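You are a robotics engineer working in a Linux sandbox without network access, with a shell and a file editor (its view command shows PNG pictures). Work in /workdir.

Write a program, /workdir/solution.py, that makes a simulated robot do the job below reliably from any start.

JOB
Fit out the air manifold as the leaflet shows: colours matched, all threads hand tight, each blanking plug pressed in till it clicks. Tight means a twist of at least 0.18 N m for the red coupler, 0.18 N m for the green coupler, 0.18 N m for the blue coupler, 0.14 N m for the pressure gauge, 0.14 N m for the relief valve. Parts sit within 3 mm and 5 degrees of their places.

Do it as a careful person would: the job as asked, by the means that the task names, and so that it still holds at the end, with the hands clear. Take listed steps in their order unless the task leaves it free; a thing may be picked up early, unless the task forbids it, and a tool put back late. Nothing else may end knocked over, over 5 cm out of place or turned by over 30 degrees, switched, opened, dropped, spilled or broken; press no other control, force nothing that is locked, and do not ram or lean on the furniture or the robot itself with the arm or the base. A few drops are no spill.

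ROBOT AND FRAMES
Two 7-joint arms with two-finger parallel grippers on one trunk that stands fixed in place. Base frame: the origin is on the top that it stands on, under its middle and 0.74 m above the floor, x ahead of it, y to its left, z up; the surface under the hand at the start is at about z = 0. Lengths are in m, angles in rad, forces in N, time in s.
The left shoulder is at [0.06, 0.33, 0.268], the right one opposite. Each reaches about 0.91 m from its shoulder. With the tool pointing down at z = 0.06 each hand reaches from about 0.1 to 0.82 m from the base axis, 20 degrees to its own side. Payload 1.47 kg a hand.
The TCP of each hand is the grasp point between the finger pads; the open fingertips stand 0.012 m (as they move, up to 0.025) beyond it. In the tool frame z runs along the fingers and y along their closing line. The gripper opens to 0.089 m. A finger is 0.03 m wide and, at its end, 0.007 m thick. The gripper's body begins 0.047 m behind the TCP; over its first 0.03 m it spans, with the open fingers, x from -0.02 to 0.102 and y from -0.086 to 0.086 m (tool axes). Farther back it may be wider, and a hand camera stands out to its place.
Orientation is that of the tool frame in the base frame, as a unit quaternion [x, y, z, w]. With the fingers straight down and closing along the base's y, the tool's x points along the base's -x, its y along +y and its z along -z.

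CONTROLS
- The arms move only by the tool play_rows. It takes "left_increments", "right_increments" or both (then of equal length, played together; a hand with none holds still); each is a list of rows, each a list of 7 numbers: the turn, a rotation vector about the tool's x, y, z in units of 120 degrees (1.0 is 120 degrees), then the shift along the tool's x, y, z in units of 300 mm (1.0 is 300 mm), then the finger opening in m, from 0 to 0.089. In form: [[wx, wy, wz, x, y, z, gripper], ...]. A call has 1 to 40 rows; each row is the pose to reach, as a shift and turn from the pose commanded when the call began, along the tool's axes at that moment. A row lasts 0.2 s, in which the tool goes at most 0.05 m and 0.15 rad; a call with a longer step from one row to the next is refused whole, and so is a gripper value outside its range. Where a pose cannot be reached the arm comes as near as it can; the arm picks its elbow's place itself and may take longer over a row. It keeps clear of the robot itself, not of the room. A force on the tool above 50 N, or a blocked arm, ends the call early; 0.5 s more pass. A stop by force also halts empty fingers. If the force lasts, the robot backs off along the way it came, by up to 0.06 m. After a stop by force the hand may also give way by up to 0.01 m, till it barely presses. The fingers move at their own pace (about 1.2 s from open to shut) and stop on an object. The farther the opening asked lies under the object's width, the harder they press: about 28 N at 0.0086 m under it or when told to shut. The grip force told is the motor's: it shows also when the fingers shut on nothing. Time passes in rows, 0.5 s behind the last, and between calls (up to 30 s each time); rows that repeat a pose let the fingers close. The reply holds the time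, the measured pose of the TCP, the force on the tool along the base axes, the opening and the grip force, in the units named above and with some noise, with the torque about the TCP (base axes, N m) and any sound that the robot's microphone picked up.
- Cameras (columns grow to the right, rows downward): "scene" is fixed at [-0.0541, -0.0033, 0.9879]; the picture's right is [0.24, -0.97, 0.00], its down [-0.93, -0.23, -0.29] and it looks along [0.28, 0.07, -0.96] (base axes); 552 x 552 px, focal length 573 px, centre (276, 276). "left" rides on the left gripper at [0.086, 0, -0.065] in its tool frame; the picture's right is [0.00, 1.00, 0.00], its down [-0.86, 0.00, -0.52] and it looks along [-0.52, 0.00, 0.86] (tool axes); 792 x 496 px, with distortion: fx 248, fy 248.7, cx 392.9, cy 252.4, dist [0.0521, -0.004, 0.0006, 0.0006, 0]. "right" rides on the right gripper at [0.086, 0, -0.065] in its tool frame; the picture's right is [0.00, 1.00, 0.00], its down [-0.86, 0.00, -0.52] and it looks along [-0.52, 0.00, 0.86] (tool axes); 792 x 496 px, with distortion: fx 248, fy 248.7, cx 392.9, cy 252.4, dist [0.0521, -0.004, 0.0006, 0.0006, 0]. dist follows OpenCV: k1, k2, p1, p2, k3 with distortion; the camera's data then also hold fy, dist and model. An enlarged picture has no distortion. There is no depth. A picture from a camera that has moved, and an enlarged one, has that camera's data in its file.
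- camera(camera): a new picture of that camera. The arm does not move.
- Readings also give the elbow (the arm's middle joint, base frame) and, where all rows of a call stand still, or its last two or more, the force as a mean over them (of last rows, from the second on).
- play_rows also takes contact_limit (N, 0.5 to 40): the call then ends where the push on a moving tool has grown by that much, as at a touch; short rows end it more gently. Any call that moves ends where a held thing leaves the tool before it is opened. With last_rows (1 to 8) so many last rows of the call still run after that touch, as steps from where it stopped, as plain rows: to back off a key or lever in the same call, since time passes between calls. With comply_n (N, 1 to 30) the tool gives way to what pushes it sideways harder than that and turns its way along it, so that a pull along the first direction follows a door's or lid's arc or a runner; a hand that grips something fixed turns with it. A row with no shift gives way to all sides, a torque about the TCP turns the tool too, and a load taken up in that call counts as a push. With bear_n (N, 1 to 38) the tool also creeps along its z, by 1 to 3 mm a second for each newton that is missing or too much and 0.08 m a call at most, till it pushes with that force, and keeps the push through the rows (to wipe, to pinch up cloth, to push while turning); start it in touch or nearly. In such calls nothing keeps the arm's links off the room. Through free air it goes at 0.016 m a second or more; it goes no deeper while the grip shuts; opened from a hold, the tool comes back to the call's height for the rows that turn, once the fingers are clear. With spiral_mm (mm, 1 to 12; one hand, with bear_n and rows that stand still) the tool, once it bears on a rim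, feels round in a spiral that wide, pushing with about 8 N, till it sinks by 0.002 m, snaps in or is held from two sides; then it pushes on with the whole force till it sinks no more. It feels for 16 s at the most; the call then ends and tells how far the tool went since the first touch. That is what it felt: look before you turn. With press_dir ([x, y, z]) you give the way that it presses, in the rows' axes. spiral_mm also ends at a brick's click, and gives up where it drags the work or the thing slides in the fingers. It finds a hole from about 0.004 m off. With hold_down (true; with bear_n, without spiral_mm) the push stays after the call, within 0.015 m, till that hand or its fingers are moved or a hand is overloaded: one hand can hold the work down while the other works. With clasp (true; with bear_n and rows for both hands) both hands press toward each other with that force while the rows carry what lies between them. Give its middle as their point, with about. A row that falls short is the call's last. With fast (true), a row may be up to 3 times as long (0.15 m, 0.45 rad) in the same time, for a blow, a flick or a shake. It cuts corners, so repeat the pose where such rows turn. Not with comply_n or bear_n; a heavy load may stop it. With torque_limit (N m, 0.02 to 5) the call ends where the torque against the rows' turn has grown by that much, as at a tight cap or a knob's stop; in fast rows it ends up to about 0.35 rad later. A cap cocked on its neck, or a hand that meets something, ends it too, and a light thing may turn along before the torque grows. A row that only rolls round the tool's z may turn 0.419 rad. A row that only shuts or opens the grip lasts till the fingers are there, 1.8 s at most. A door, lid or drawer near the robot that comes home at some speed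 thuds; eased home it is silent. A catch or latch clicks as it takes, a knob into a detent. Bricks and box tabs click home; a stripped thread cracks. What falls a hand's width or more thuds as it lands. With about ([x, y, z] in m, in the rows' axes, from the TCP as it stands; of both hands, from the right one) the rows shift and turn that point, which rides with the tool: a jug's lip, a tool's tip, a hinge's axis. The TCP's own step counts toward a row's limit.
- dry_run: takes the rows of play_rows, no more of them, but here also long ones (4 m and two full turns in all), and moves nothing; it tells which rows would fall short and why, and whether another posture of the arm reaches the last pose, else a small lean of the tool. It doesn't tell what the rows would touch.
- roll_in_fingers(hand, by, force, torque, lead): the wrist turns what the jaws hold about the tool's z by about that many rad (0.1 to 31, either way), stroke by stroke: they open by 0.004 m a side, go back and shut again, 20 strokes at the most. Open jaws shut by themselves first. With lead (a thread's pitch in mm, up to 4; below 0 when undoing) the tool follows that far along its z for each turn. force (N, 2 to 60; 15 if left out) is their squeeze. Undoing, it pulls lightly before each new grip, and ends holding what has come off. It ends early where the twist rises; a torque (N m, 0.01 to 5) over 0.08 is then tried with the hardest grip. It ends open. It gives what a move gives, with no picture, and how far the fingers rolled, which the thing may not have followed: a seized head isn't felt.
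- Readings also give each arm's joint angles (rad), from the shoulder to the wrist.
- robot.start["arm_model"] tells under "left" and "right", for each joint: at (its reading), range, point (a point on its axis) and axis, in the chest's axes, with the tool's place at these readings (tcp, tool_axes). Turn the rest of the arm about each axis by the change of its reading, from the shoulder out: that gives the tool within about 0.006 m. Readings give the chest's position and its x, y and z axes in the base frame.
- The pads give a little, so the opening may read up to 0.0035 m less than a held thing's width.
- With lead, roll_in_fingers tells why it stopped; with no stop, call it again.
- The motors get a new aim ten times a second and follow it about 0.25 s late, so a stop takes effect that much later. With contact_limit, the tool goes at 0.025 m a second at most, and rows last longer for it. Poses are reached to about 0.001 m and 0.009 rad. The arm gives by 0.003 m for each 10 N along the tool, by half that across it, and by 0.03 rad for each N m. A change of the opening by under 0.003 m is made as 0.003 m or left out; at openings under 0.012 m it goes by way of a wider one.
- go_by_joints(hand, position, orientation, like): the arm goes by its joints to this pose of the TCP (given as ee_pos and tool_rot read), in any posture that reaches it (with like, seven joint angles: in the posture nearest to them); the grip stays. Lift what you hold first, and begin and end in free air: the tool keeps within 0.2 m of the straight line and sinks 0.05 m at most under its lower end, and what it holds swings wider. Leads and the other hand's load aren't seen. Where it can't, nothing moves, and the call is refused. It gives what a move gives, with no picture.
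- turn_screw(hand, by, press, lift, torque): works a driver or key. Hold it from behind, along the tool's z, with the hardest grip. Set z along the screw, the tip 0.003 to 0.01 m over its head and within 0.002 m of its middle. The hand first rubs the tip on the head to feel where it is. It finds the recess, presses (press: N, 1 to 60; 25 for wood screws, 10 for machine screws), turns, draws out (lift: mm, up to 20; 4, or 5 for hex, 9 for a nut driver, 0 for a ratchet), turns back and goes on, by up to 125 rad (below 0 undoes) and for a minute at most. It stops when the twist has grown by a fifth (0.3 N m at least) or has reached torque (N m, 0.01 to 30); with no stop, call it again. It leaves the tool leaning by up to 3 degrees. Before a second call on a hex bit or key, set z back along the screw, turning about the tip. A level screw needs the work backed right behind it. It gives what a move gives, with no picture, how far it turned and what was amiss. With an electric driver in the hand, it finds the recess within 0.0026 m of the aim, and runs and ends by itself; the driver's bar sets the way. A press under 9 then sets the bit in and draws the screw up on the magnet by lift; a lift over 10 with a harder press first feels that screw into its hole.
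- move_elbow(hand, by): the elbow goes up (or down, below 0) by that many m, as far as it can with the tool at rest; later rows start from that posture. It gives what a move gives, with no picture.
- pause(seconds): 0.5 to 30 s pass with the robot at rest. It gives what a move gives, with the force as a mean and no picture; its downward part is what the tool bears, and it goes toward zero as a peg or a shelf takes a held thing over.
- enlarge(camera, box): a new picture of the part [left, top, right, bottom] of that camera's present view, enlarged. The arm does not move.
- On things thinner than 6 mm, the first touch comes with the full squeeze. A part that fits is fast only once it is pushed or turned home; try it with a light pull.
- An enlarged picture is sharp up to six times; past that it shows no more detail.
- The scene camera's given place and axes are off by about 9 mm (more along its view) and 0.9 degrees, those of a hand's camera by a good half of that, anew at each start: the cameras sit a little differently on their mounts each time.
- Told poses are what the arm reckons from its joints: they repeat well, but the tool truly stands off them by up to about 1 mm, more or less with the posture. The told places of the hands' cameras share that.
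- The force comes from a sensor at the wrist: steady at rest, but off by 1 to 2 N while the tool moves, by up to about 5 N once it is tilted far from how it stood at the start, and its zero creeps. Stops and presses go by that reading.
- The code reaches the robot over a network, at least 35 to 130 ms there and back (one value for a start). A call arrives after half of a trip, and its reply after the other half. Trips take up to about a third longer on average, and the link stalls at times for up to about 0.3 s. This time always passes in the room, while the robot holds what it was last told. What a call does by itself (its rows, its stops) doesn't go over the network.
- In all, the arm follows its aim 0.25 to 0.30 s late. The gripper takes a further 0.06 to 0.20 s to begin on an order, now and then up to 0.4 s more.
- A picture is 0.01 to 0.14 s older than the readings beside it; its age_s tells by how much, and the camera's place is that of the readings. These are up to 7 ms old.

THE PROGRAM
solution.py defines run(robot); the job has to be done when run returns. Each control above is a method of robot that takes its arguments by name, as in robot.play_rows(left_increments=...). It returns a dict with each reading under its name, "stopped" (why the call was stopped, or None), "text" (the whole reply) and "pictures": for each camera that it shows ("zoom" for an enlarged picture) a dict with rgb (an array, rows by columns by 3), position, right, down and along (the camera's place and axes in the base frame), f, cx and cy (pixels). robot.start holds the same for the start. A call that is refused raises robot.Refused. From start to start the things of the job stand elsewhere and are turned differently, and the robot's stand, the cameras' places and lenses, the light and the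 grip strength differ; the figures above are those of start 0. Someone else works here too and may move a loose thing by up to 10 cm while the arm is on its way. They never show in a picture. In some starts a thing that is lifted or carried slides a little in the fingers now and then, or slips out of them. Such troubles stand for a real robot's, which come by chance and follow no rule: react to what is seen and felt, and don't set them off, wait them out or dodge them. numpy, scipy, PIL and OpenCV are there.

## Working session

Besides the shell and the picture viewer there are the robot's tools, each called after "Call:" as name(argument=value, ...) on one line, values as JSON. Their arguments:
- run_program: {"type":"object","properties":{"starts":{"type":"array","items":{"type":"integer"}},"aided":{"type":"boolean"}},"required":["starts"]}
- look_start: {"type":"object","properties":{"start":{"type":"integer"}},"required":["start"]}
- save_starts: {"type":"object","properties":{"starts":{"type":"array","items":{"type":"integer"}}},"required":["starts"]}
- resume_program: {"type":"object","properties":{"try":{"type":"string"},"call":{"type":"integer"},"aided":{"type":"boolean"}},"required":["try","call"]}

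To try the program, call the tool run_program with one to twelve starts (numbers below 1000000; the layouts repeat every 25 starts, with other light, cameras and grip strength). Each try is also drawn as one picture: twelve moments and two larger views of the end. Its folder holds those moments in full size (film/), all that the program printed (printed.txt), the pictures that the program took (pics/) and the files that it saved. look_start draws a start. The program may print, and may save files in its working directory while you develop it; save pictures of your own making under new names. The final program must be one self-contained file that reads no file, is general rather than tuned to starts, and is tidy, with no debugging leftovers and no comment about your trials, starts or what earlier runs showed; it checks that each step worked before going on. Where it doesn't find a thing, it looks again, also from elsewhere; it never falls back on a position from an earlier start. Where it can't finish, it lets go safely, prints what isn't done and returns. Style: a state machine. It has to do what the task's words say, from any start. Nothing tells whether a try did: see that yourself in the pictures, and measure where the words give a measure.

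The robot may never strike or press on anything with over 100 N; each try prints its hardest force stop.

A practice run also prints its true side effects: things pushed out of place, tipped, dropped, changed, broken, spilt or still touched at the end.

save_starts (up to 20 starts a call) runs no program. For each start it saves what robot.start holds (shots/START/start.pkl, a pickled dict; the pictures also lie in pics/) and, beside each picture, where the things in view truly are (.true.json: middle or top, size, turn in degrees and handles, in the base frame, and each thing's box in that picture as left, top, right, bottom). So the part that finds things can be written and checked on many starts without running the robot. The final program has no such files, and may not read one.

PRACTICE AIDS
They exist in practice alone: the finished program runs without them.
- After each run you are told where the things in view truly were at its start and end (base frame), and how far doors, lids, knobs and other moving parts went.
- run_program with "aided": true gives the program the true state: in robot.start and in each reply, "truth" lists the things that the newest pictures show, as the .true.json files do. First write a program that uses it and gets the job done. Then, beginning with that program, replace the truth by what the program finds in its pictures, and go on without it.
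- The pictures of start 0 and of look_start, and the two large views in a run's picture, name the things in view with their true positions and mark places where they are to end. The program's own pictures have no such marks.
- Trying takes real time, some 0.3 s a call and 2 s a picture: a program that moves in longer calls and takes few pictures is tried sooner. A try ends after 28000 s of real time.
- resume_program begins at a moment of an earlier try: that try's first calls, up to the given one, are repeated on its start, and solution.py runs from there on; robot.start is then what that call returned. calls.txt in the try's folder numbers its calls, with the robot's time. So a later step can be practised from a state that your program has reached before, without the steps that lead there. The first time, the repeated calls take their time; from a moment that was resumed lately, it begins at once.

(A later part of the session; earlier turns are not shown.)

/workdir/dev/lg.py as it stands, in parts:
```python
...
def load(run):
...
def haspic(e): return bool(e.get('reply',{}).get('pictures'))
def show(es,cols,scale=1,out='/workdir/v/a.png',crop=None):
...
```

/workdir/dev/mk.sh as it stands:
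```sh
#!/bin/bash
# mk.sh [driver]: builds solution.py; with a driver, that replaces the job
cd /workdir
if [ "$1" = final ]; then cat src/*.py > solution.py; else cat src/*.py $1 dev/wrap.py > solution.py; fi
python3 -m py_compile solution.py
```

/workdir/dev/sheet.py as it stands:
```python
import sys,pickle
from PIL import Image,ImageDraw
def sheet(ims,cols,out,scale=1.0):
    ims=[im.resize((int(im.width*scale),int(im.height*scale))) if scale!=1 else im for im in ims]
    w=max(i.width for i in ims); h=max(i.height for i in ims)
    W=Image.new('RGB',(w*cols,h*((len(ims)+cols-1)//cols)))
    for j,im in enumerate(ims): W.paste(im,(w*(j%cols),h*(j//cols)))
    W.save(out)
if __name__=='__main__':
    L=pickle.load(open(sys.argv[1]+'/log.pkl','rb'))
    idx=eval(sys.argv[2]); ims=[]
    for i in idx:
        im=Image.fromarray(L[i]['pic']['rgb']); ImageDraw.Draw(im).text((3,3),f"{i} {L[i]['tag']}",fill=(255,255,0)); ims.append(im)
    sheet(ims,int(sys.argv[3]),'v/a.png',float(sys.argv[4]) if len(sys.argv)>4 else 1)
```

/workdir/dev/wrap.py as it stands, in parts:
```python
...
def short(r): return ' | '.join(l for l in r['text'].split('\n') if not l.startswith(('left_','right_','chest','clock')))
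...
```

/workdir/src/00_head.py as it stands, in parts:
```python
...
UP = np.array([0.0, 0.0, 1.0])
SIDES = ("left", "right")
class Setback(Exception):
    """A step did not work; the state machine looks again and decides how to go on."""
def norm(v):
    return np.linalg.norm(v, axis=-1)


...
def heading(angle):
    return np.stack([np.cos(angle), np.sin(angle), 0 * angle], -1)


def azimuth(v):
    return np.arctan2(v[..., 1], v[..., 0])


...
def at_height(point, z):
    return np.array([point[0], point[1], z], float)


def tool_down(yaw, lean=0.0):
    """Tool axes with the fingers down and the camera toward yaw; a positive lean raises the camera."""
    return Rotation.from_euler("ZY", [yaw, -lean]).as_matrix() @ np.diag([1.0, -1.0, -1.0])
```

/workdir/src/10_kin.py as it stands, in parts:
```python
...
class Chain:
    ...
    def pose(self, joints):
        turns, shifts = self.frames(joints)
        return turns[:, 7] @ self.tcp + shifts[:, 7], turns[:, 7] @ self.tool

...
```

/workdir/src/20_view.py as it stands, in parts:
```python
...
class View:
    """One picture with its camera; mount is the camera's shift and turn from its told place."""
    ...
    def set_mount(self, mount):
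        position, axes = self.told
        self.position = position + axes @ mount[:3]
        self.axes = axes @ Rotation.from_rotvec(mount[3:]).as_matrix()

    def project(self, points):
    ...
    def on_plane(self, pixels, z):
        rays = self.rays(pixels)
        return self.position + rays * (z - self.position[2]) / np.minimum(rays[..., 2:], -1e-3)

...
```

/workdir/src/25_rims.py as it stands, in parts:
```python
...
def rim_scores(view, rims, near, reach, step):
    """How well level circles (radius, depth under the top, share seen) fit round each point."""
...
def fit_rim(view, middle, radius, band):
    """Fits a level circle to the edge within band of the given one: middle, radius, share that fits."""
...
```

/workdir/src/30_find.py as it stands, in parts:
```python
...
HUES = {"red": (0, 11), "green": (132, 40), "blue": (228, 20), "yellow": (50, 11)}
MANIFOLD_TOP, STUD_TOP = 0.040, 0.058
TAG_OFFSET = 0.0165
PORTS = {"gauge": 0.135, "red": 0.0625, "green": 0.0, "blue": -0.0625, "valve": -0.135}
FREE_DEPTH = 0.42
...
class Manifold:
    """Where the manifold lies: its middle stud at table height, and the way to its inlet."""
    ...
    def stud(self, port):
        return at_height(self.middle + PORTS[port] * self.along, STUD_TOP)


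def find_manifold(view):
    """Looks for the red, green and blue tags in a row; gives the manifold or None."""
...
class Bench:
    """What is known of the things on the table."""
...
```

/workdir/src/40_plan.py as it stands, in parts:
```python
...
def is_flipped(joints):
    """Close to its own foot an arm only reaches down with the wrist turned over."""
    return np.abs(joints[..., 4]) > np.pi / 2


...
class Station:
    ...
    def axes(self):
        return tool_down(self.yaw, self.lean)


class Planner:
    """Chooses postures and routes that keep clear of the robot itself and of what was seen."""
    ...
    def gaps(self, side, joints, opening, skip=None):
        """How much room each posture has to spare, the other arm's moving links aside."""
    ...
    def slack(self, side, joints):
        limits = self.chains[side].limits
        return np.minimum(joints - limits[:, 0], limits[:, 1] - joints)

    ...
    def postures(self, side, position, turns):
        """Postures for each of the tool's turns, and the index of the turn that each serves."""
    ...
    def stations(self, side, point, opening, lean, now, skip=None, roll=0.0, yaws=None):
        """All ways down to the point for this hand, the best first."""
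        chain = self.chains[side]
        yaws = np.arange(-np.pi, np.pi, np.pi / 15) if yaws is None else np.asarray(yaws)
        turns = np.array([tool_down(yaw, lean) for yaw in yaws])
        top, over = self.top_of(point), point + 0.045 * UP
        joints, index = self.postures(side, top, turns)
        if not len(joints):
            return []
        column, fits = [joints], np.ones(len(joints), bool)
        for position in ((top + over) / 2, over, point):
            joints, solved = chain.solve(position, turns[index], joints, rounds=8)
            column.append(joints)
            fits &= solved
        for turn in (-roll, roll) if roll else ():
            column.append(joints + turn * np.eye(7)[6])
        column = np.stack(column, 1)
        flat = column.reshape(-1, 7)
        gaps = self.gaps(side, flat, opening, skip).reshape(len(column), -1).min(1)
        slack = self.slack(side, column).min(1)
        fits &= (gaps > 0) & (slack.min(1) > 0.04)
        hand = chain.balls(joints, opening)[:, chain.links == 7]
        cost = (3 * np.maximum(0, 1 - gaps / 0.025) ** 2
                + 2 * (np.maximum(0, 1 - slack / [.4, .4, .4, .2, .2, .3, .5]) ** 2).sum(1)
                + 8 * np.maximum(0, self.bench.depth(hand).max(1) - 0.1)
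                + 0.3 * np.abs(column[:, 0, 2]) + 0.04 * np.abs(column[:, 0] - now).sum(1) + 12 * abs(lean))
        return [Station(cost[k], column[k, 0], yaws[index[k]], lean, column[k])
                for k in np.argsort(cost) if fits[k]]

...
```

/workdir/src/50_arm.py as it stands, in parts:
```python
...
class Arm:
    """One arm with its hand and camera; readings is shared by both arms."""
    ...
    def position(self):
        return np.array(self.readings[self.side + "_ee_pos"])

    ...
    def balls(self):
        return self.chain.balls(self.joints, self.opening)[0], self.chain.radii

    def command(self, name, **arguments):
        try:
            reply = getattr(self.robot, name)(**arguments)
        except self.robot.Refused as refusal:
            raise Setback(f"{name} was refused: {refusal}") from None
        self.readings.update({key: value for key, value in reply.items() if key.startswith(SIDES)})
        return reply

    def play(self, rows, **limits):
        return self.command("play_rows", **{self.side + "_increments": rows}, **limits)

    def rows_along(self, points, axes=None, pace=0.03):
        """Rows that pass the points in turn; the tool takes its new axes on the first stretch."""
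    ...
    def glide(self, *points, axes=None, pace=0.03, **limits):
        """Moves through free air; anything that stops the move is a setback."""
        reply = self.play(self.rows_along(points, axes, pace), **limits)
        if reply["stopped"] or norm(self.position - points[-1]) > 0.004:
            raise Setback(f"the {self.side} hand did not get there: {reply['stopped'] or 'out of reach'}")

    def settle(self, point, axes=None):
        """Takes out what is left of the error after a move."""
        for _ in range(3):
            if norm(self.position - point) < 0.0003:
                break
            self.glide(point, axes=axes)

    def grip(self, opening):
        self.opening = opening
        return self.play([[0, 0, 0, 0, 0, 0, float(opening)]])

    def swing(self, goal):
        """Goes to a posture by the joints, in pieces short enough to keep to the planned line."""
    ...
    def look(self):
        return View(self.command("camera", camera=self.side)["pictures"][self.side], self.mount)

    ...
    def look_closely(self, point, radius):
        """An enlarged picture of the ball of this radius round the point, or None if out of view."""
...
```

View /workdir/v/a.png

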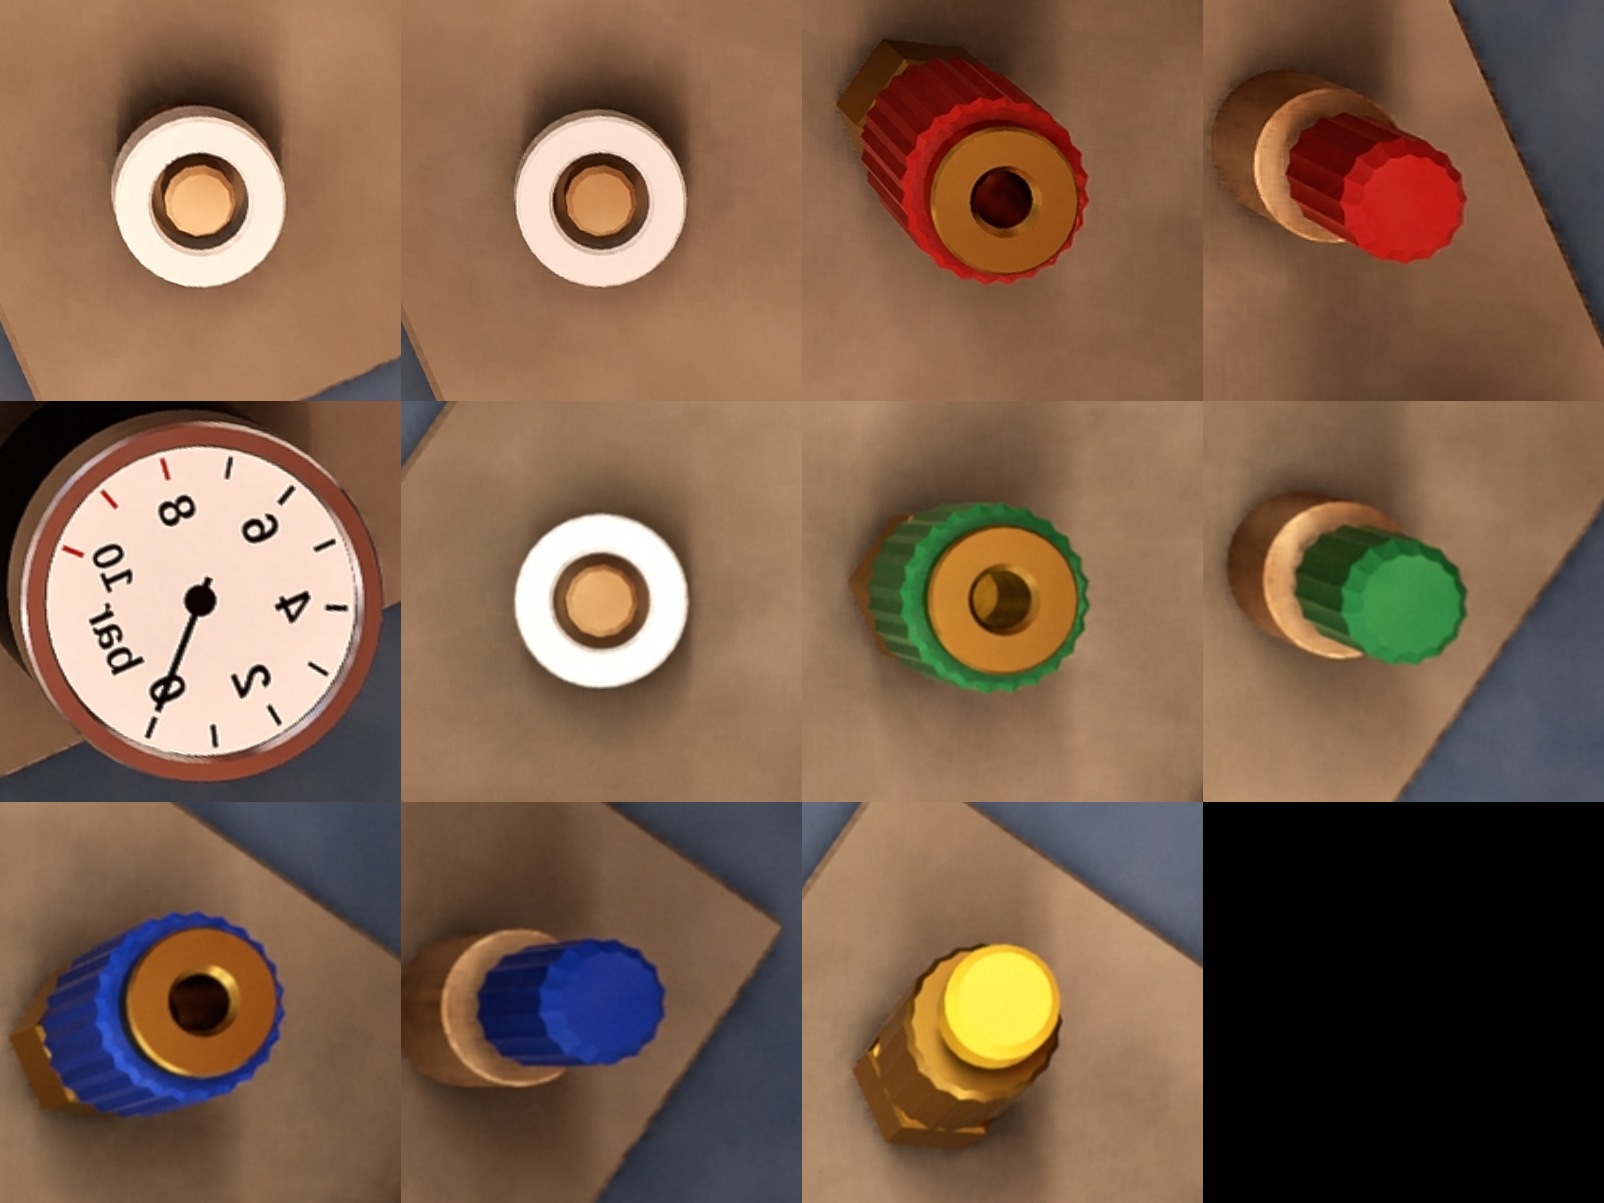

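```bash
cd /workdir && python3 - <<'E'
import re
s=open('src/30_find.py').read()
s=s.replace('''MANIFOLD_TOP, STUD_TOP = 0.040, 0.058
TAG_OFFSET = 0.0165
PORTS = {"gauge": 0.135, "red": 0.0625, "green": 0.0, "blue": -0.0625, "valve": -0.135}''','''MANIFOLD_TOP = 0.040
TAG_OFFSET = 0.0165
PORTS = {"gauge": 0.135, "red": 0.062, "green": 0.0, "blue": -0.062, "valve": -0.125}
STUD_TOPS = {"gauge": 0.054, "red": 0.058, "green": 0.058, "blue": 0.058, "valve": 0.054}
STUD_RIMS = ((0.0053, 0, 1), (0.0062, 0.001, 0.4))''')
s=s.replace("self.along, STUD_TOP)","self.along, STUD_TOPS[port])")
open('src/30_find.py','w').write(s)
E
cat >> src/25_rims.py <<'E'


def find_rims(view, rims, near, reach, least=0.55):
    """The middle of the top that shows these circles, within reach of a point at its height, or None."""
    if view is None:
        return None
    radius = rims[0][0]
    step = max(0.00015, 0.6 * norm(view.position - near) / view.focus[0], radius / 70)
    scores, grid = rim_scores(view, rims, near, reach, step)
    best = np.unravel_index(scores.argmax(), scores.shape)
    if scores[best] < least:
        return None
    return fit_rim(view, grid[best], radius, max(0.0005, 2.5 * step))[0]
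E
cat > src/55_calib.py <<'E'


def fit_mount(sightings, manifold):
    """Finds the camera's mount and the manifold's place from studs seen in many poses."""
    def manifold_at(values):
        return Manifold(at_height(values[6:8], 0), heading(values[8]))

    def misfits(values):
        errors = []
        for view, port, pixel in sightings:
            view.set_mount(values[:6])
            stud = manifold_at(values).stud(port)
            errors.append((view.on_plane(pixel, stud[2]) - stud)[:2])
        return np.array(errors)

    guess = np.r_[np.zeros(6), manifold.middle[:2], azimuth(manifold.along)]
    doubt = np.r_[[0.004] * 3, [0.006] * 3, 0.015, 0.015, 0.05]
    values = least_squares(lambda v: np.r_[misfits(v).ravel() / 0.0002, (v - guess) / doubt], guess,
                           loss="soft_l1", x_scale=doubt).x
    return values[:6], manifold_at(values), np.median(norm(misfits(values)))
E
cat > dev/base.py <<'E'

import pickle,os
class X: pass
def setup(robot,state=None):
    x=X(); x.robot=robot
    x.readings=dict(robot.start)
    if state:
        st=pickle.load(open('/workdir/runs/'+state+'/state.pkl','rb')); robot.start=st['start']
        for k in st['start']:
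            if k.startswith(SIDES): x.readings.setdefault(k,st['start'][k])
    x.arms={s:Arm(robot,s,x.readings) for s in SIDES}; x.bench=Bench()
    x.pl=Planner({s:a.chain for s,a in x.arms.items()},x.bench)
    if state:
        x.bench.manifold=Manifold(*st['manifold'])
        for s,a in x.arms.items(): a.mount=st['mount'][s]
        robot.truth=st['start'].get('truth')
    return x
def keep(x):
    m=x.bench.manifold
    pickle.dump(dict(start=dict(x.robot.start),manifold=(m.middle,m.along),mount={s:a.mount for s,a in x.arms.items()}),open('state.pkl','wb'))
def go(x,a,q):
    o=x.arms[SIDES[a.side=='left']]
    route=x.pl.route(a.side,a.joints,q,a.opening,other_balls=o.balls())
    if route is None: raise Setback('no route')
    for j in route: a.swing(j)
def to(x,a,p,yaw):
    q,_=x.pl.postures(a.side,np.array(p),np.array([tool_down(yaw)]))
    q=q[~is_flipped(q)]; q=q[(x.pl.gaps(a.side,q,a.opening)>0)&(x.pl.slack(a.side,q).min(1)>0.1)]
    go(x,a,q[np.argmin(np.abs(q[:,2]))])
def park(x,a):
    m=x.bench.manifold; s=1 if a.side=='left' else -1
    to(x,a,a.chain.foot+heading(azimuth(m.back)+s*0.3)*0.25+[0,0,0.3],azimuth(m.back)+s*0.3)
def over(x,a,p,roll=0.0,yaws=None):
    st=x.pl.stations(a.side,np.array(p),a.opening,0,a.joints,roll=roll,yaws=yaws)[0]
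    go(x,a,st.joints); return st
def survey(x):
    for c in ('scene','left','right'): x.bench.manifold=x.bench.manifold or find_manifold(View(x.robot.start['pictures'][c]))
    for a in x.arms.values():
        if a.position[2]<0.33: a.glide(at_height(a.position,0.33))
    for a in x.arms.values():
        to(x,a,[0.27,0.18*(1 if a.side=='left' else -1),0.33],np.pi)
        x.robot.tag='survey'; v=a.look(); x.bench.manifold=find_manifold(v) or x.bench.manifold
def calibrate(x,a):
    m=x.bench.manifold
    port=min(PORTS,key=lambda p:abs(norm(m.stud(p)-a.chain.foot)-0.3))
    st=over(x,a,at_height(m.stud(port),0.11),roll=1.2)
    ports=sorted(PORTS,key=lambda p:abs(PORTS[p]-PORTS[port]))[:3]
    seen=[]; reach=0.028
    for p0,z,dy in ((port,0.18,0),(port,0.18,-1.1),(port,0.11,-1.1),(port,0.11,0),(port,0.11,1.1),(ports[1],0.15,0.5)):
        a.glide(at_height(x.bench.manifold.stud(p0),z),axes=tool_down(st.yaw+dy))
        for p in ports:
            x.robot.tag='cal '+p; stud=x.bench.manifold.stud(p); v=a.look_closely(stud,reach+0.006)
            c=find_rims(v,STUD_RIMS,stud,reach)
            if c is not None: seen.append((v,p,v.project(c)))
        a.mount,x.bench.manifold,e=fit_mount(seen,m); reach=0.012
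        print(a.side,len(seen),a.mount*1e3,x.bench.manifold,e*1e3)
    a.glide(at_height(a.position,0.18))
def truth(x,name,near=None):
    ts=[t for t in x.robot.truth if t['name']==name]
    t=min(ts,key=lambda t:norm(np.array(t['centre'])[:2]-np.array(near)[:2])) if near is not None else ts[0]
    return at_height(t['centre'],t['foot_top_z'][1])
def rep(x,a,r,what=''):
    s=a.side; print(f"[{x.robot.n}] {what} pos",a.position,'F',np.array(r[s+'_force']),'T',np.array(r[s+'_ft_torque']),'w',r[s+'_grip_width'],r[s+'_grip_force'],'|',short(r))
RIMS={'ring':((0.0068,0,1),(0.0119,0,1)),'coupler':((0.0103,0,1),(0.0042,0.001,1)),'plug':((0.0086,0.0015,1),(0.0068,0,1)),'gauge':((0.0214,0,1),(0.0248,0,1)),'valve':((0.008,0.001,1),(0.0066,0,1))}
E
cat > dev/e6.py <<'E'

def run(robot):
    x=setup(robot); survey(x); L,R=x.arms['left'],x.arms['right']
    park(x,L); calibrate(x,R); park(x,R); calibrate(x,L); keep(x)
    m=x.bench.manifold; a=L; print('ready',robot.n)
    a.grip(0.0)
    st=over(x,a,at_height(m.stud('red'),0.09))
    for name,p in (('red',m.stud('red')),('gauge',m.stud('gauge')),('top',at_height((m.stud('red')+m.stud('gauge'))/2,0.04)),('table',at_height(m.stud('red')+0.07*m.back,0.0))):
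        a.glide(at_height(a.position,0.11),at_height(p,0.11),p+0.033*UP)
        r=a.play(a.rows_along([p+0.012*UP],pace=0.001),contact_limit=4); rep(x,a,r,name)
        r=a.command('pause',seconds=0.5); rep(x,a,r)
    a.glide(at_height(a.position,0.18)); a.grip(0.089)
    print('touched',robot.n)
E
sed -i 's#cat src/\*.py $1 dev/wrap.py#cat src/*.py $@ dev/wrap.py#' dev/mk.sh; dev/mk.sh dev/base.py dev/e6.py
```

```text
(no output)
```

Call:
run_program(starts=[0], aided=true)

```text
start 0: the program ran to its end; ended at 80 s after 77 calls; force stops 0; side effects: none; picture: runs/014_start0/film.png
truly, at the start (base frame, m): sealing ring middle [0.263, 0.385, 0.015], turned -114.0 degrees; sealing ring middle [0.231, 0.312, 0.015], turned -114.0 degrees; sealing ring middle [0.212, -0.199, 0.015], turned -55.0 degrees; red coupler middle [0.291, 0.285, 0.028], turned -114.0 degrees; red blanking plug middle [0.352, 0.259, 0.027], turned -114.0 degrees; green coupler middle [0.266, -0.162, 0.028], turned -55.0 degrees; green blanking plug middle [0.321, -0.124, 0.027], turned -55.0 degrees; blue coupler middle [0.312, -0.227, 0.028], turned -55.0 degrees; blue blanking plug middle [0.366, -0.19, 0.027], turned -55.0 degrees; pressure gauge middle [0.366, 0.342, 0.024], turned -114.0 degrees; relief valve middle [0.258, -0.265, 0.029], turned -55.0 degrees; leaflet middle [0.562, 0.105, 0.133], turned -86.0 degrees; parts board middle [0.289, -0.195, 0.011], turned -55.0 degrees; parts board middle [0.307, 0.322, 0.011], turned -114.0 degrees
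truly, at the end (base frame, m): sealing ring middle [0.263, 0.385, 0.015], turned -114.0 degrees; sealing ring middle [0.231, 0.312, 0.015], turned -114.0 degrees; sealing ring middle [0.212, -0.199, 0.015], turned -55.0 degrees; red coupler middle [0.291, 0.285, 0.028], turned -114.0 degrees; red blanking plug middle [0.352, 0.259, 0.027], turned -114.0 degrees; green coupler middle [0.266, -0.162, 0.028], turned -55.0 degrees; green blanking plug middle [0.321, -0.124, 0.027], turned -55.0 degrees; blue coupler middle [0.312, -0.227, 0.028], turned -55.0 degrees; blue blanking plug middle [0.366, -0.19, 0.027], turned -55.0 degrees; pressure gauge middle [0.366, 0.342, 0.024], turned -114.0 degrees; relief valve middle [0.258, -0.265, 0.029], turned -55.0 degrees; parts board middle [0.307, 0.322, 0.011], turned -114.0 degrees; leaflet middle [0.562, 0.105, 0.133], turned -86.0 degrees; parts board middle [0.289, -0.195, 0.011], turned -55.0 degrees
 , 0.    ])) 0.005868008564741095
left 6 [-3.8406 -1.8969 -1.5399  2.0095 -3.7253 -1.4933] Manifold(middle=array([0.195, 0.02 , 0.   ]), along=array([0.0089, 1.    , 0.    ])) 0.041243127295643944
left 9 [-3.5291 -1.8447 -1.4602  2.2859 -5.0753 -2.184 ] Manifold(middle=array([0.195, 0.02 , 0.   ]), along=array([0.0089, 1.    , 0.    ])) 0.05122664712321976
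left 12 [-3.4652 -2.1723 -1.3095  0.9778 -4.9433 -0.7839] Manifold(middle=array([0.1948, 0.02  , 0.    ]), along=array([0.0103, 0.9999, 0.    ])) 0.0806731068391853
left 15 [-3.7286 -1.88   -1.3962  1.9179 -4.1826 -2.25  ] Manifold(middle=array([0.1951, 0.0201, 0.    ]), along=array([0.0087, 1.    , 0.    ])) 0.11531071891546746
left 18 [ -4.3942  -1.8664  -1.4519   1.7331  -0.5207 -10.8078] Manifold(middle=array([0.1957, 0.0201, 0.    ]), along=array([-0.0007,  1.    ,  0.    ])) 0.09872161896097009
ready 61
[65] red pos [0.1958 0.082  0.0837] F [ 0.  -0.3  0.5] T [0.02 0.02 0.  ] w 0.0 21.6 | left joints allow a turn about the tool's z of: [4.363, -3.491] | stopped in row 10 (left hand): the force on the tool changed by as much as was asked; the commanded pose now lies on the row's line, as far along as the tool got
[66]  pos [0.1958 0.082  0.0837] F [ 0.1 -0.2  0.5] T [0.02 0.01 0.  ] w 0.0 22.2 | 
[68] gauge pos [0.196  0.1548 0.08  ] F [0.2 0.2 0.9] T [-0.01  0.05  0.  ] w 0.0 22.0 | left joints allow a turn about the tool's z of: [4.189, -3.142] | stopped in row 10 (left hand): the force on the tool changed by as much as was asked; the commanded pose now lies on the row's line, as far along as the tool got
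[69]  pos [0.1959 0.1548 0.08  ] F [0.2 0.1 0.7] T [-0.01  0.04  0.  ] w 0.0 21.5 | 
[71] top pos [0.1951 0.1186 0.0667] F [-0.1  0.5  0.7] T [-0.06 -0.02 -0.01] w 0.0 22.4 | left joints allow a turn about the tool's z of: [4.189, -3.142] | stopped in row 9 (left hand): the force on the tool changed by as much as was asked; the commanded pose now lies on the row's line, as far along as the tool got
[72]  pos [0.1951 0.1186 0.0667] F [-0.3  0.5  0.5] T [-0.05 -0.03 -0.01] w 0.0 21.5 | 
[74] table pos [0.2663 0.082  0.0244] F [-0.1 -0.2  0.4] T [ 0.02 -0.02  0.  ] w 0.0 21.6 | left joints allow a turn about the tool's z of: [3.316, -2.793] | stopped in row 11 (left hand): the force on the tool changed by as much as was asked; the commanded pose now lies on the row's line, as far along as the tool got
[75]  pos [0.2662 0.082  0.0244] F [-0.2 -0.2  0.3] T [ 0.02 -0.03 -0.01] w 0.0 21.6 | 
touched 77
```

```bash
cd /workdir && sed -i 's/^MANIFOLD_TOP = 0.040/MANIFOLD_TOP = 0.042/; s/^STUD_TOPS = .*/STUD_TOPS = {"gauge": 0.055, "red": 0.059, "green": 0.059, "blue": 0.059, "valve": 0.055}/' src/30_find.py && cat >> dev/base.py <<'E'
def sight(x,a,rims,near,reach=0.01,tag=''):
    x.robot.tag=tag; v=a.look_closely(near,reach+rims[0][0]+0.006); c=find_rims(v,rims,near,reach)
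    print(f'[{x.robot.n}] sight',tag,c,None if c is None else (c-near)*1e3); return c
def inhand(x,a,rims,depth,tag=''):
    near=a.position+a.axes[:,2]*depth; x.robot.tag='inhand '+tag; v=a.look_closely(near,0.03); c=find_rims(v,rims,near,0.008,0.4)
    print(f'[{x.robot.n}] inhand',tag,None if c is None else (c-a.position)@a.axes*1e3); return c
def zfix(x):
    for a in x.arms.values(): a.mount[:3]+=0.001*np.array([0,0.52,-0.86])
E
cat > dev/e7.py <<'E'

def run(robot):
    x=setup(robot,'014_start0'); zfix(x); a=x.arms['left']; m=x.bench.manifold
    p=truth(x,'sealing ring',(0.263,0.385))
    a.grip(0.04)
    st=over(x,a,at_height(p,0.035))
    c=sight(x,a,RIMS['ring'],p,tag='ring top')
    a.glide(at_height(c,0.075)); c=sight(x,a,RIMS['ring'],c,0.004,tag='ring low')
    a.glide(at_height(c,0.05)); a.settle(at_height(c,0.05))
    r=a.play(a.rows_along([at_height(c,0.035)],pace=0.004),contact_limit=5); rep(x,a,r,'down')
    inhand(x,a,RIMS['ring'],a.position[2]-0.017,'before')
    r=a.grip(0.021); rep(x,a,r,'grip'); d=a.position[2]-0.017
    inhand(x,a,RIMS['ring'],d,'gripped')
    r=a.play(a.rows_along([at_height(c,0.06)],pace=0.004)); rep(x,a,r,'lift')
    inhand(x,a,RIMS['ring'],d,'lifted')
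    a.glide(at_height(c,0.18))
    s=m.stud('red'); st=over(x,a,at_height(s,0.07))
    s=sight(x,a,STUD_RIMS,s,tag='stud top')
    a.glide(at_height(s,0.105)); s=sight(x,a,STUD_RIMS,s,0.004,tag='stud low')
    c=inhand(x,a,RIMS['ring'],d,'carried'); off=at_height(c-a.position,0)
    a.glide(at_height(s-off,0.059+0.004+d+0.003)); a.settle(at_height(s-off,0.059+0.004+d+0.003)); inhand(x,a,RIMS['ring'],d,'over')
    r=a.play(a.rows_along([at_height(s-off,0.06)],pace=0.002),contact_limit=4); rep(x,a,r,'down')
    inhand(x,a,RIMS['ring'],d,'seated')
    r=a.grip(0.036); rep(x,a,r,'open')
    a.glide(at_height(s,0.11)); sight(x,a,RIMS['ring'][::-1],at_height(s,0.049),0.004,'ring on')
    a.glide(at_height(s,0.18)); keep(x)
E
dev/mk.sh dev/base.py dev/e7.py
```

```text
(no output)
```

Call:
resume_program(try="014_start0", call=77, aided=true)

```text
start 0: the program ran to its end; ended at 101 s after 20 calls; force stops 0; side effects: air seal is still touched; picture: runs/015_start0/film.png
truly, at the start (base frame, m): sealing ring middle [0.263, 0.385, 0.015], turned -114.0 degrees; sealing ring middle [0.231, 0.312, 0.015], turned -114.0 degrees; sealing ring middle [0.212, -0.199, 0.015], turned -55.0 degrees; red coupler middle [0.291, 0.285, 0.028], turned -114.0 degrees; red blanking plug middle [0.352, 0.259, 0.027], turned -114.0 degrees; green coupler middle [0.266, -0.162, 0.028], turned -55.0 degrees; green blanking plug middle [0.321, -0.124, 0.027], turned -55.0 degrees; blue coupler middle [0.312, -0.227, 0.028], turned -55.0 degrees; blue blanking plug middle [0.366, -0.19, 0.027], turned -55.0 degrees; pressure gauge middle [0.366, 0.342, 0.024], turned -114.0 degrees; relief valve middle [0.258, -0.265, 0.029], turned -55.0 degrees; leaflet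 middle [0.562, 0.105, 0.133], turned -86.0 degrees; parts board middle [0.289, -0.195, 0.011], turned -55.0 degrees; parts board middle [0.307, 0.322, 0.011], turned -114.0 degrees
truly, at the end (base frame, m): sealing ring middle [0.504, 0.282, 0.257], turned -164.0 degrees; sealing ring middle [0.231, 0.312, 0.015], turned -114.0 degrees; sealing ring middle [0.212, -0.199, 0.015], turned -55.0 degrees; red coupler middle [0.291, 0.285, 0.028], turned -114.0 degrees; red blanking plug middle [0.352, 0.259, 0.027], turned -114.0 degrees; green coupler middle [0.266, -0.162, 0.028], turned -55.0 degrees; green blanking plug middle [0.321, -0.124, 0.027], turned -55.0 degrees; blue coupler middle [0.312, -0.227, 0.028], turned -55.0 degrees; blue blanking plug middle [0.366, -0.19, 0.027], turned -55.0 degrees; pressure gauge middle [0.366, 0.342, 0.024], turned -114.0 degrees; relief valve middle [0.258, -0.265, 0.029], turned -55.0 degrees; leaflet middle [0.562, 0.105, 0.133], turned -86.0 degrees; can of leak finder middle [0.605, 0.52, 0.103], turned -90.0 degrees; parts board middle [0.307, 0.322, 0.011], turned -114.0 degrees; parts board middle [0.289, -0.195, 0.011], turned -55.0 degrees
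[5] sight ring top [0.2634 0.385  0.017 ] [0.4288 0.038  0.    ]
[7] sight ring low [0.2629 0.3858 0.017 ] [-0.5164  0.7815  0.    ]
[12] down pos [0.2621 0.386  0.0356] F [-0.3  0.1 -0.5] T [ 0.01 -0.03  0.  ] w 0.0398 0.0 | left joints allow a turn about the tool's z of: [3.665, -3.84]
[13] inhand before [-0.6324  0.2093 18.5987]
[14] grip pos [0.2628 0.3859 0.0357] F [ 0.   0.3 -0.2] T [-0.05  0.   -0.01] w 0.023 17.9 | left joints allow a turn about the tool's z of: [3.665, -3.84]
[15] inhand gripped [ 0.092   0.425  18.6999]
[16] lift pos [0.2629 0.386  0.0599] F [-0.3  0.1 -0.2] T [-0.02 -0.05 -0.01] w 0.023 18.5 | left joints allow a turn about the tool's z of: [3.665, -3.84]
[17] inhand lifted [ 0.0343  0.2695 18.6999]
Traceback (most recent call last):
  File "solution.py", line 761, in run
    try: _run(SPY)
         ~~~~^^^^^
  File "solution.py", line 726, in run
    s=m.stud('red'); st=over(x,a,at_height(s,0.07))
                        ~~~~^^^^^^^^^^^^^^^^^^^^^^^
  File "solution.py", line 672, in over
    go(x,a,st.joints); return st
    ~~^^^^^^^^^^^^^^^
  File "solution.py", line 662, in go
    for j in route: a.swing(j)
                    ~~~~~~~^^^
  File "solution.py", line 590, in swing
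    reply = self.command("go_by_joints", hand=self.side, position=position[0].tolist(), like=joints.tolist(),
  File "solution.py", line 542, in command
    raise Setback(f"{name} was refused: {refusal}") from None
<run_path>.Setback: go_by_joints was refused: it found no way there; nothing moved
```

```bash
cd /workdir/dev && python3 -c "
from lg import *
np.set_printoptions(precision=3,suppress=True,linewidth=200)
log=load('015_start0')
for e in log:
    if e['name']=='go_by_joints' or e['n']==18: print(e['n'],e['name'],np.array(e['kw'].get('position',0)),np.array(e['kw'].get('like',0)),e.get('reply',{}).get('left_joint angles'),e.get('refused'))
print([(e['n'],e['reply']['left_joint angles']) for e in log if e['name']=='play_rows'])
show([e for e in log if haspic(e)],3,0.66)
"
```

```text
2 go_by_joints [0.436 0.054 0.309] [ 0.894 -0.496 -0.28   2.592  0.886  0.296  0.098] [0.881, -0.496, -0.269, 2.594, 0.901, 0.298, 0.091] None
3 go_by_joints [0.5   0.319 0.273] [ 0.913 -0.536 -0.563  2.565  1.772 -0.384 -0.053] [0.899, -0.531, -0.553, 2.564, 1.78, -0.374, -0.056] None
4 go_by_joints [0.263 0.385 0.18 ] [ 0.933 -0.575 -0.846  2.537  2.657 -1.064 -0.203] [0.949, -0.59, -0.848, 2.541, 2.642, -1.07, -0.182] None
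18 play_rows 0 0 [0.915, -0.567, -0.834, 2.538, 2.667, -1.061, -0.218] None
19 go_by_joints [0.488 0.287 0.269] [ 0.967 -0.584 -0.556  2.602  1.778 -0.365 -0.207] [0.956, -0.581, -0.553, 2.599, 1.794, -0.354, -0.227] None
19 go_by_joints [0.371 0.017 0.31 ] [ 1.019 -0.6   -0.278  2.667  0.889  0.331 -0.197] None it found no way there; nothing moved
[(1, [0.874, -0.456, 0.003, 2.62, 0.0, 0.976, 0.248]), (6, [1.178, -0.325, -1.227, 2.662, 2.627, -0.661, -0.241]), (8, [1.395, -0.262, -1.473, 2.672, 2.63, -0.553, -0.26]), (9, [1.381, -0.262, -1.463, 2.677, 2.628, -0.553, -0.262]), (10, [1.386, -0.262, -1.463, 2.674, 2.632, -0.557, -0.26]), (11, [1.398, -0.26, -1.475, 2.674, 2.628, -0.553, -0.258]), (12, [1.559, -0.258, -1.632, 2.688, 2.581, -0.506, -0.204]), (14, [1.564, -0.26, -1.635, 2.686, 2.581, -0.506, -0.202]), (16, [1.285, -0.281, -1.356, 2.67, 2.634, -0.595, -0.262]), (18, [0.915, -0.567, -0.834, 2.538, 2.667, -1.061, -0.218])]
```

View /workdir/v/a.png

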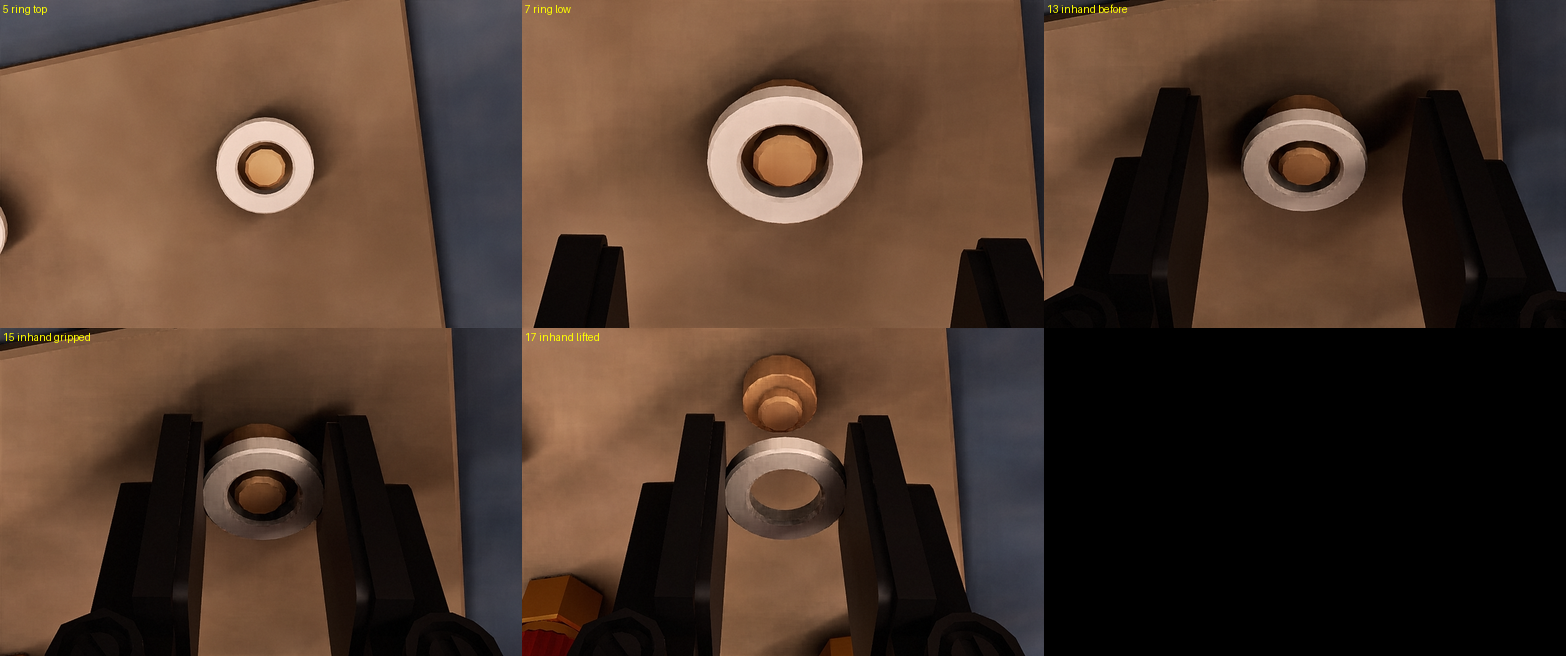

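```bash
cd /workdir && tail -5 runs/015_start0/calls.txt && cat > dev/e8.py <<'E'

def run(robot):
    x=setup(robot,'014_start0'); a=x.arms['left']; a.opening=0.021
    q0=a.joints; q1=np.array([1.019,-0.6,-0.278,2.667,0.889,0.331,-0.197]); print(q0, x.arms['right'].position)
    def tr(q,like=True):
        p,R=a.chain.pose(q)
        try:
            r=a.command('go_by_joints',hand='left',position=p[0].tolist(),orientation=Rotation.from_matrix(R[0]).as_quat().tolist(),**(dict(like=q.tolist()) if like else {}))
            print('ok',q,p[0],a.joints,x.pl.gaps('left',q,0.021),short(r)); return True
        except Setback as e: print('no',q,p[0],x.pl.gaps('left',q,0.021),e); return False
    for s in (1.0,0.9,0.75,0.5,0.25):
        if tr(q0+s*(q1-q0)): break
    for s2 in np.arange(s+0.1,2.01,0.1): tr(q0+s2*(q1-q0))
E
dev/mk.sh dev/base.py dev/e8.py
```

```text
92 95.2 s enlarge
93 97.3 s play_rows
94 97.4 s enlarge
95 99.1 s play_rows
96 101.1 s go_by_joints
```

Call:
resume_program(try="015_start0", call=96)

```text
start 0: the program ran to its end; ended at 118 s after 22 calls; force stops 0; side effects: air seal is still touched; picture: runs/016_start0/film.png
truly, at the start (base frame, m): sealing ring middle [0.263, 0.385, 0.015], turned -114.0 degrees; sealing ring middle [0.231, 0.312, 0.015], turned -114.0 degrees; sealing ring middle [0.212, -0.199, 0.015], turned -55.0 degrees; red coupler middle [0.291, 0.285, 0.028], turned -114.0 degrees; red blanking plug middle [0.352, 0.259, 0.027], turned -114.0 degrees; green coupler middle [0.266, -0.162, 0.028], turned -55.0 degrees; green blanking plug middle [0.321, -0.124, 0.027], turned -55.0 degrees; blue coupler middle [0.312, -0.227, 0.028], turned -55.0 degrees; blue blanking plug middle [0.366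, -0.19, 0.027], turned -55.0 degrees; pressure gauge middle [0.366, 0.342, 0.024], turned -114.0 degrees; relief valve middle [0.258, -0.265, 0.029], turned -55.0 degrees; leaflet middle [0.562, 0.105, 0.133], turned -86.0 degrees; parts board middle [0.289, -0.195, 0.011], turned -55.0 degrees; parts board middle [0.307, 0.322, 0.011], turned -114.0 degrees
truly, at the end (base frame, m): sealing ring middle [0.197, 0.07, 0.163], turned 33.0 degrees; sealing ring middle [0.231, 0.312, 0.015], turned -114.0 degrees; sealing ring middle [0.212, -0.199, 0.015], turned -55.0 degrees; red coupler middle [0.291, 0.285, 0.028], turned -114.0 degrees; red blanking plug middle [0.352, 0.259, 0.027], turned -114.0 degrees; green coupler middle [0.266, -0.162, 0.028], turned -55.0 degrees; green blanking plug middle [0.321, -0.124, 0.027], turned -55.0 degrees; blue coupler middle [0.312, -0.227, 0.028], turned -55.0 degrees; blue blanking plug middle [0.366, -0.19, 0.027], turned -55.0 degrees; pressure gauge middle [0.366, 0.342, 0.024], turned -114.0 degrees; relief valve middle [0.258, -0.265, 0.029], turned -55.0 degrees; parts board middle [0.307, 0.322, 0.011], turned -114.0 degrees; parts board middle [0.289, -0.195, 0.011], turned -55.0 degrees; leaflet middle [0.562, 0.105, 0.133], turned -86.0 degrees
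 1.609 -0.188 -0.26 ] [0.0961] 
ok [ 0.978  -0.5877 -0.4568  2.6228  1.4773 -0.1142 -0.2165] [0.4925 0.1816 0.3109] [ 0.93  -0.574 -0.419  2.627  1.461 -0.093 -0.187] [0.0988] 
ok [ 0.9843 -0.5896 -0.4293  2.6296  1.3868 -0.0458 -0.2135] [0.4833 0.1503 0.3183] [ 0.953 -0.581 -0.403  2.627  1.412 -0.03  -0.229] [0.0967] 
ok [ 0.9906 -0.5914 -0.4018  2.6364  1.2963  0.0227 -0.2105] [0.4699 0.1202 0.3232] [ 1.    -0.595 -0.408  2.637  1.297  0.014 -0.216] [0.0992] 
ok [ 0.9969 -0.5933 -0.3743  2.6432  1.2058  0.0912 -0.2075] [0.4527 0.0919 0.3252] [ 0.99  -0.59  -0.367  2.641  1.22   0.094 -0.222] [0.1024] 
ok [ 1.0032 -0.5952 -0.3468  2.65    1.1153  0.1597 -0.2045] [0.4322 0.0662 0.3243] [ 0.972 -0.586 -0.319  2.644  1.134  0.176 -0.213] [0.1034] 
ok [ 1.0095 -0.5971 -0.3193  2.6568  1.0248  0.2282 -0.2015] [0.4091 0.0437 0.3205] [ 1.018 -0.597 -0.326  2.658  1.016  0.227 -0.197] [0.1038] 
ok [ 1.0158 -0.599  -0.2918  2.6636  0.9343  0.2967 -0.1985] [0.3842 0.0251 0.3139] [ 1.004 -0.595 -0.279  2.662  0.937  0.298 -0.201] [0.1029] 
ok [ 1.0221 -0.6009 -0.2643  2.6704  0.8438  0.3652 -0.1955] [0.3583 0.0106 0.3048] [ 0.997 -0.599 -0.241  2.669  0.862  0.374 -0.209] [0.1019] 
ok [ 1.0284 -0.6028 -0.2368  2.6772  0.7533  0.4337 -0.1925] [0.3321 0.0006 0.2935] [ 0.995 -0.597 -0.204  2.674  0.792  0.445 -0.222] [0.1009] 
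ok [ 1.0347 -0.6048 -0.2093  2.684   0.6628  0.5022 -0.1895] [ 0.3065 -0.0047  0.2804] [ 1.014 -0.604 -0.19   2.683  0.679  0.511 -0.199] [0.1] 
ok [ 1.041  -0.6067 -0.1818  2.6908  0.5723  0.5707 -0.1865] [ 0.2822 -0.0053  0.2659] [ 1.007 -0.602 -0.152  2.688  0.604  0.581 -0.213] [0.099] 
ok [ 1.0473 -0.6085 -0.1543  2.6976  0.4818  0.6392 -0.1835] [ 0.26   -0.0015  0.2507] [ 1.04  -0.607 -0.147  2.697  0.487  0.641 -0.192] [0.098] 
ok [ 1.0536 -0.6104 -0.1268  2.7044  0.3913  0.7077 -0.1805] [0.2405 0.0064 0.2352] [ 1.03  -0.607 -0.105  2.702  0.412  0.714 -0.197] [0.097] 
ok [ 1.0599 -0.6123 -0.0993  2.7112  0.3008  0.7762 -0.1775] [0.2241 0.0182 0.2202] [ 1.021 -0.611 -0.063  2.71   0.335  0.784 -0.206] [0.0958] 
ok [ 1.0662 -0.6142 -0.0718  2.718   0.2103  0.8447 -0.1745] [0.2114 0.0332 0.2063] [ 1.044 -0.616 -0.051  2.717  0.223  0.846 -0.182] [0.0946] 
ok [ 1.0725 -0.6161 -0.0443  2.7248  0.1198  0.9132 -0.1715] [0.2025 0.0509 0.194 ] [ 1.035 -0.618 -0.01   2.724  0.148  0.916 -0.197] [0.0934] 
ok [ 1.0788 -0.618  -0.0168  2.7316  0.0293  0.9818 -0.1685] [0.1975 0.0704 0.1839] [ 1.056 -0.616  0.003  2.731  0.049  0.983 -0.188] [0.0922]
```

```bash
cd /workdir && head -12 runs/016_start0/printed.txt; head -8 runs/015_start0/printed.txt
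```

```text
[ 0.956 -0.581 -0.553  2.599  1.794 -0.354 -0.227] [ 0.2994 -0.4035  0.2998]
no [ 1.019 -0.6   -0.278  2.667  0.889  0.331 -0.197] [0.3714 0.0173 0.3097] [0.1024] go_by_joints was refused: it found no way there; nothing moved
no [ 1.0127 -0.5981 -0.3055  2.6602  0.9795  0.2625 -0.2   ] [0.3969 0.0339 0.3176] [0.1034] go_by_joints was refused: it found no way there; nothing moved
no [ 1.0032 -0.5952 -0.3468  2.65    1.1153  0.1598 -0.2045] [0.4322 0.0662 0.3243] [0.1034] go_by_joints was refused: it found no way there; nothing moved
no [ 0.9875 -0.5905 -0.4155  2.633   1.3415 -0.0115 -0.212 ] [0.4771 0.1351 0.3211] [0.0974] go_by_joints was refused: it found no way there; nothing moved
ok [ 0.9717 -0.5857 -0.4843  2.616   1.5677 -0.1827 -0.2195] [0.4972 0.213  0.3011] [ 0.981 -0.581 -0.49   2.602  1.609 -0.188 -0.26 ] [0.0961] 
ok [ 0.978  -0.5877 -0.4568  2.6228  1.4773 -0.1142 -0.2165] [0.4925 0.1816 0.3109] [ 0.93  -0.574 -0.419  2.627  1.461 -0.093 -0.187] [0.0988] 
ok [ 0.9843 -0.5896 -0.4293  2.6296  1.3868 -0.0458 -0.2135] [0.4833 0.1503 0.3183] [ 0.953 -0.581 -0.403  2.627  1.412 -0.03  -0.229] [0.0967] 
ok [ 0.9906 -0.5914 -0.4018  2.6364  1.2963  0.0227 -0.2105] [0.4699 0.1202 0.3232] [ 1.    -0.595 -0.408  2.637  1.297  0.014 -0.216] [0.0992] 
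ok [ 0.9969 -0.5933 -0.3743  2.6432  1.2058  0.0912 -0.2075] [0.4527 0.0919 0.3252] [ 0.99  -0.59  -0.367  2.641  1.22   0.094 -0.222] [0.1024] 
ok [ 1.0032 -0.5952 -0.3468  2.65    1.1153  0.1597 -0.2045] [0.4322 0.0662 0.3243] [ 0.972 -0.586 -0.319  2.644  1.134  0.176 -0.213] [0.1034] 
ok [ 1.0095 -0.5971 -0.3193  2.6568  1.0248  0.2282 -0.2015] [0.4091 0.0437 0.3205] [ 1.018 -0.597 -0.326  2.658  1.016  0.227 -0.197] [0.1038] 
[5] sight ring top [0.2634 0.385  0.017 ] [0.4288 0.038  0.    ]
[7] sight ring low [0.2629 0.3858 0.017 ] [-0.5164  0.7815  0.    ]
[12] down pos [0.2621 0.386  0.0356] F [-0.3  0.1 -0.5] T [ 0.01 -0.03  0.  ] w 0.0398 0.0 | left joints allow a turn about the tool's z of: [3.665, -3.84]
[13] inhand before [-0.6324  0.2093 18.5987]
[14] grip pos [0.2628 0.3859 0.0357] F [ 0.   0.3 -0.2] T [-0.05  0.   -0.01] w 0.023 17.9 | left joints allow a turn about the tool's z of: [3.665, -3.84]
[15] inhand gripped [ 0.092   0.425  18.6999]
[16] lift pos [0.2629 0.386  0.0599] F [-0.3  0.1 -0.2] T [-0.02 -0.05 -0.01] w 0.023 18.5 | left joints allow a turn about the tool's z of: [3.665, -3.84]
[17] inhand lifted [ 0.0343  0.2695 18.6999]
```

```bash
cd /workdir && python3 - <<'E'
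s=open('src/40_plan.py').read()
s=s.replace("+ 12 * abs(lean))","+ 12 * abs(lean)\n                + 5 * is_flipped(column[:, 0]))")
open('src/40_plan.py','w').write(s)
s=open('src/50_arm.py').read()
s=s.replace('''        for _ in range(3):
            if norm(self.position - point) < 0.0003:
                break
            self.glide(point, axes=axes)''','''        for _ in range(4):
            rows = self.rows_along([point], axes)
            self.play(rows + rows[-1:] * 4)
            if norm(self.position - point) < 0.0003:
                break''')
open('src/50_arm.py','w').write(s)
E
cat > dev/e9.py <<'E'

def run(robot):
    x=setup(robot,'014_start0'); zfix(x); a=x.arms['left']; m=x.bench.manifold; a.opening=0.021; d=0.0187
    s=m.stud('red'); st=over(x,a,at_height(s,0.07))
    s=sight(x,a,STUD_RIMS,s,tag='stud top')
    a.settle(at_height(s,0.105),st.axes); s=sight(x,a,STUD_RIMS,s,0.004,tag='stud low')
    c=inhand(x,a,RIMS['ring'],d,'carried'); off=at_height(c-a.position,0)
    a.settle(at_height(s-off,0.059+0.004+d+0.003)); inhand(x,a,RIMS['ring'],d,'over')
    r=a.play(a.rows_along([at_height(s-off,0.06)],pace=0.002),contact_limit=4); rep(x,a,r,'down')
    inhand(x,a,RIMS['ring'],d,'seated')
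    r=a.grip(0.036); rep(x,a,r,'open')
    a.glide(at_height(s,0.11)); sight(x,a,RIMS['ring'][::-1],at_height(s,0.049),0.004,'ring on')
    a.glide(at_height(s,0.18)); a.grip(0.05)
    p=truth(x,'red coupler'); st=over(x,a,at_height(p,0.045))
    c=sight(x,a,RIMS['coupler'],p,tag='top')
    a.settle(at_height(c,0.09),st.axes); c=sight(x,a,RIMS['coupler'],c,0.004,tag='low')
    a.settle(at_height(c,0.075))
    r=a.play(a.rows_along([at_height(c,0.043)],pace=0.004),contact_limit=5); rep(x,a,r,'down')
    r=a.grip(0.015); rep(x,a,r,'grip'); d=a.position[2]-0.051
    inhand(x,a,RIMS['coupler'],d,'gripped')
    a.glide(at_height(c,0.18)); inhand(x,a,RIMS['coupler'],d,'lifted')
    st=over(x,a,at_height(s,0.08),roll=1.0)
    a.settle(at_height(s,0.125),st.axes); s=sight(x,a,STUD_RIMS,s,0.004,tag='stud low')
    c=inhand(x,a,RIMS['coupler'],d,'carried'); off=at_height(c-a.position,0)
    a.settle(at_height(s-off,0.059+0.046+d+0.003)); print('above',robot.n,d,a.position)
    r=a.play(a.rows_along([at_height(s-off,0.08)],pace=0.001),contact_limit=4); rep(x,a,r,'down'); print('foot',a.position[2]-d-0.046)
    robot.tag='touch'; a.look_closely(at_height(s,0.07),0.04)
    r=a.command('roll_in_fingers',hand='left',by=3.0,lead=1.5,torque=0.25); rep(x,a,r,'roll')
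    robot.tag='rolled'; a.look_closely(at_height(s,0.07),0.04)
E
dev/mk.sh dev/base.py dev/e9.py; tail -1 runs/016_start0/calls.txt
```

```text
114 118.3 s go_by_joints
```

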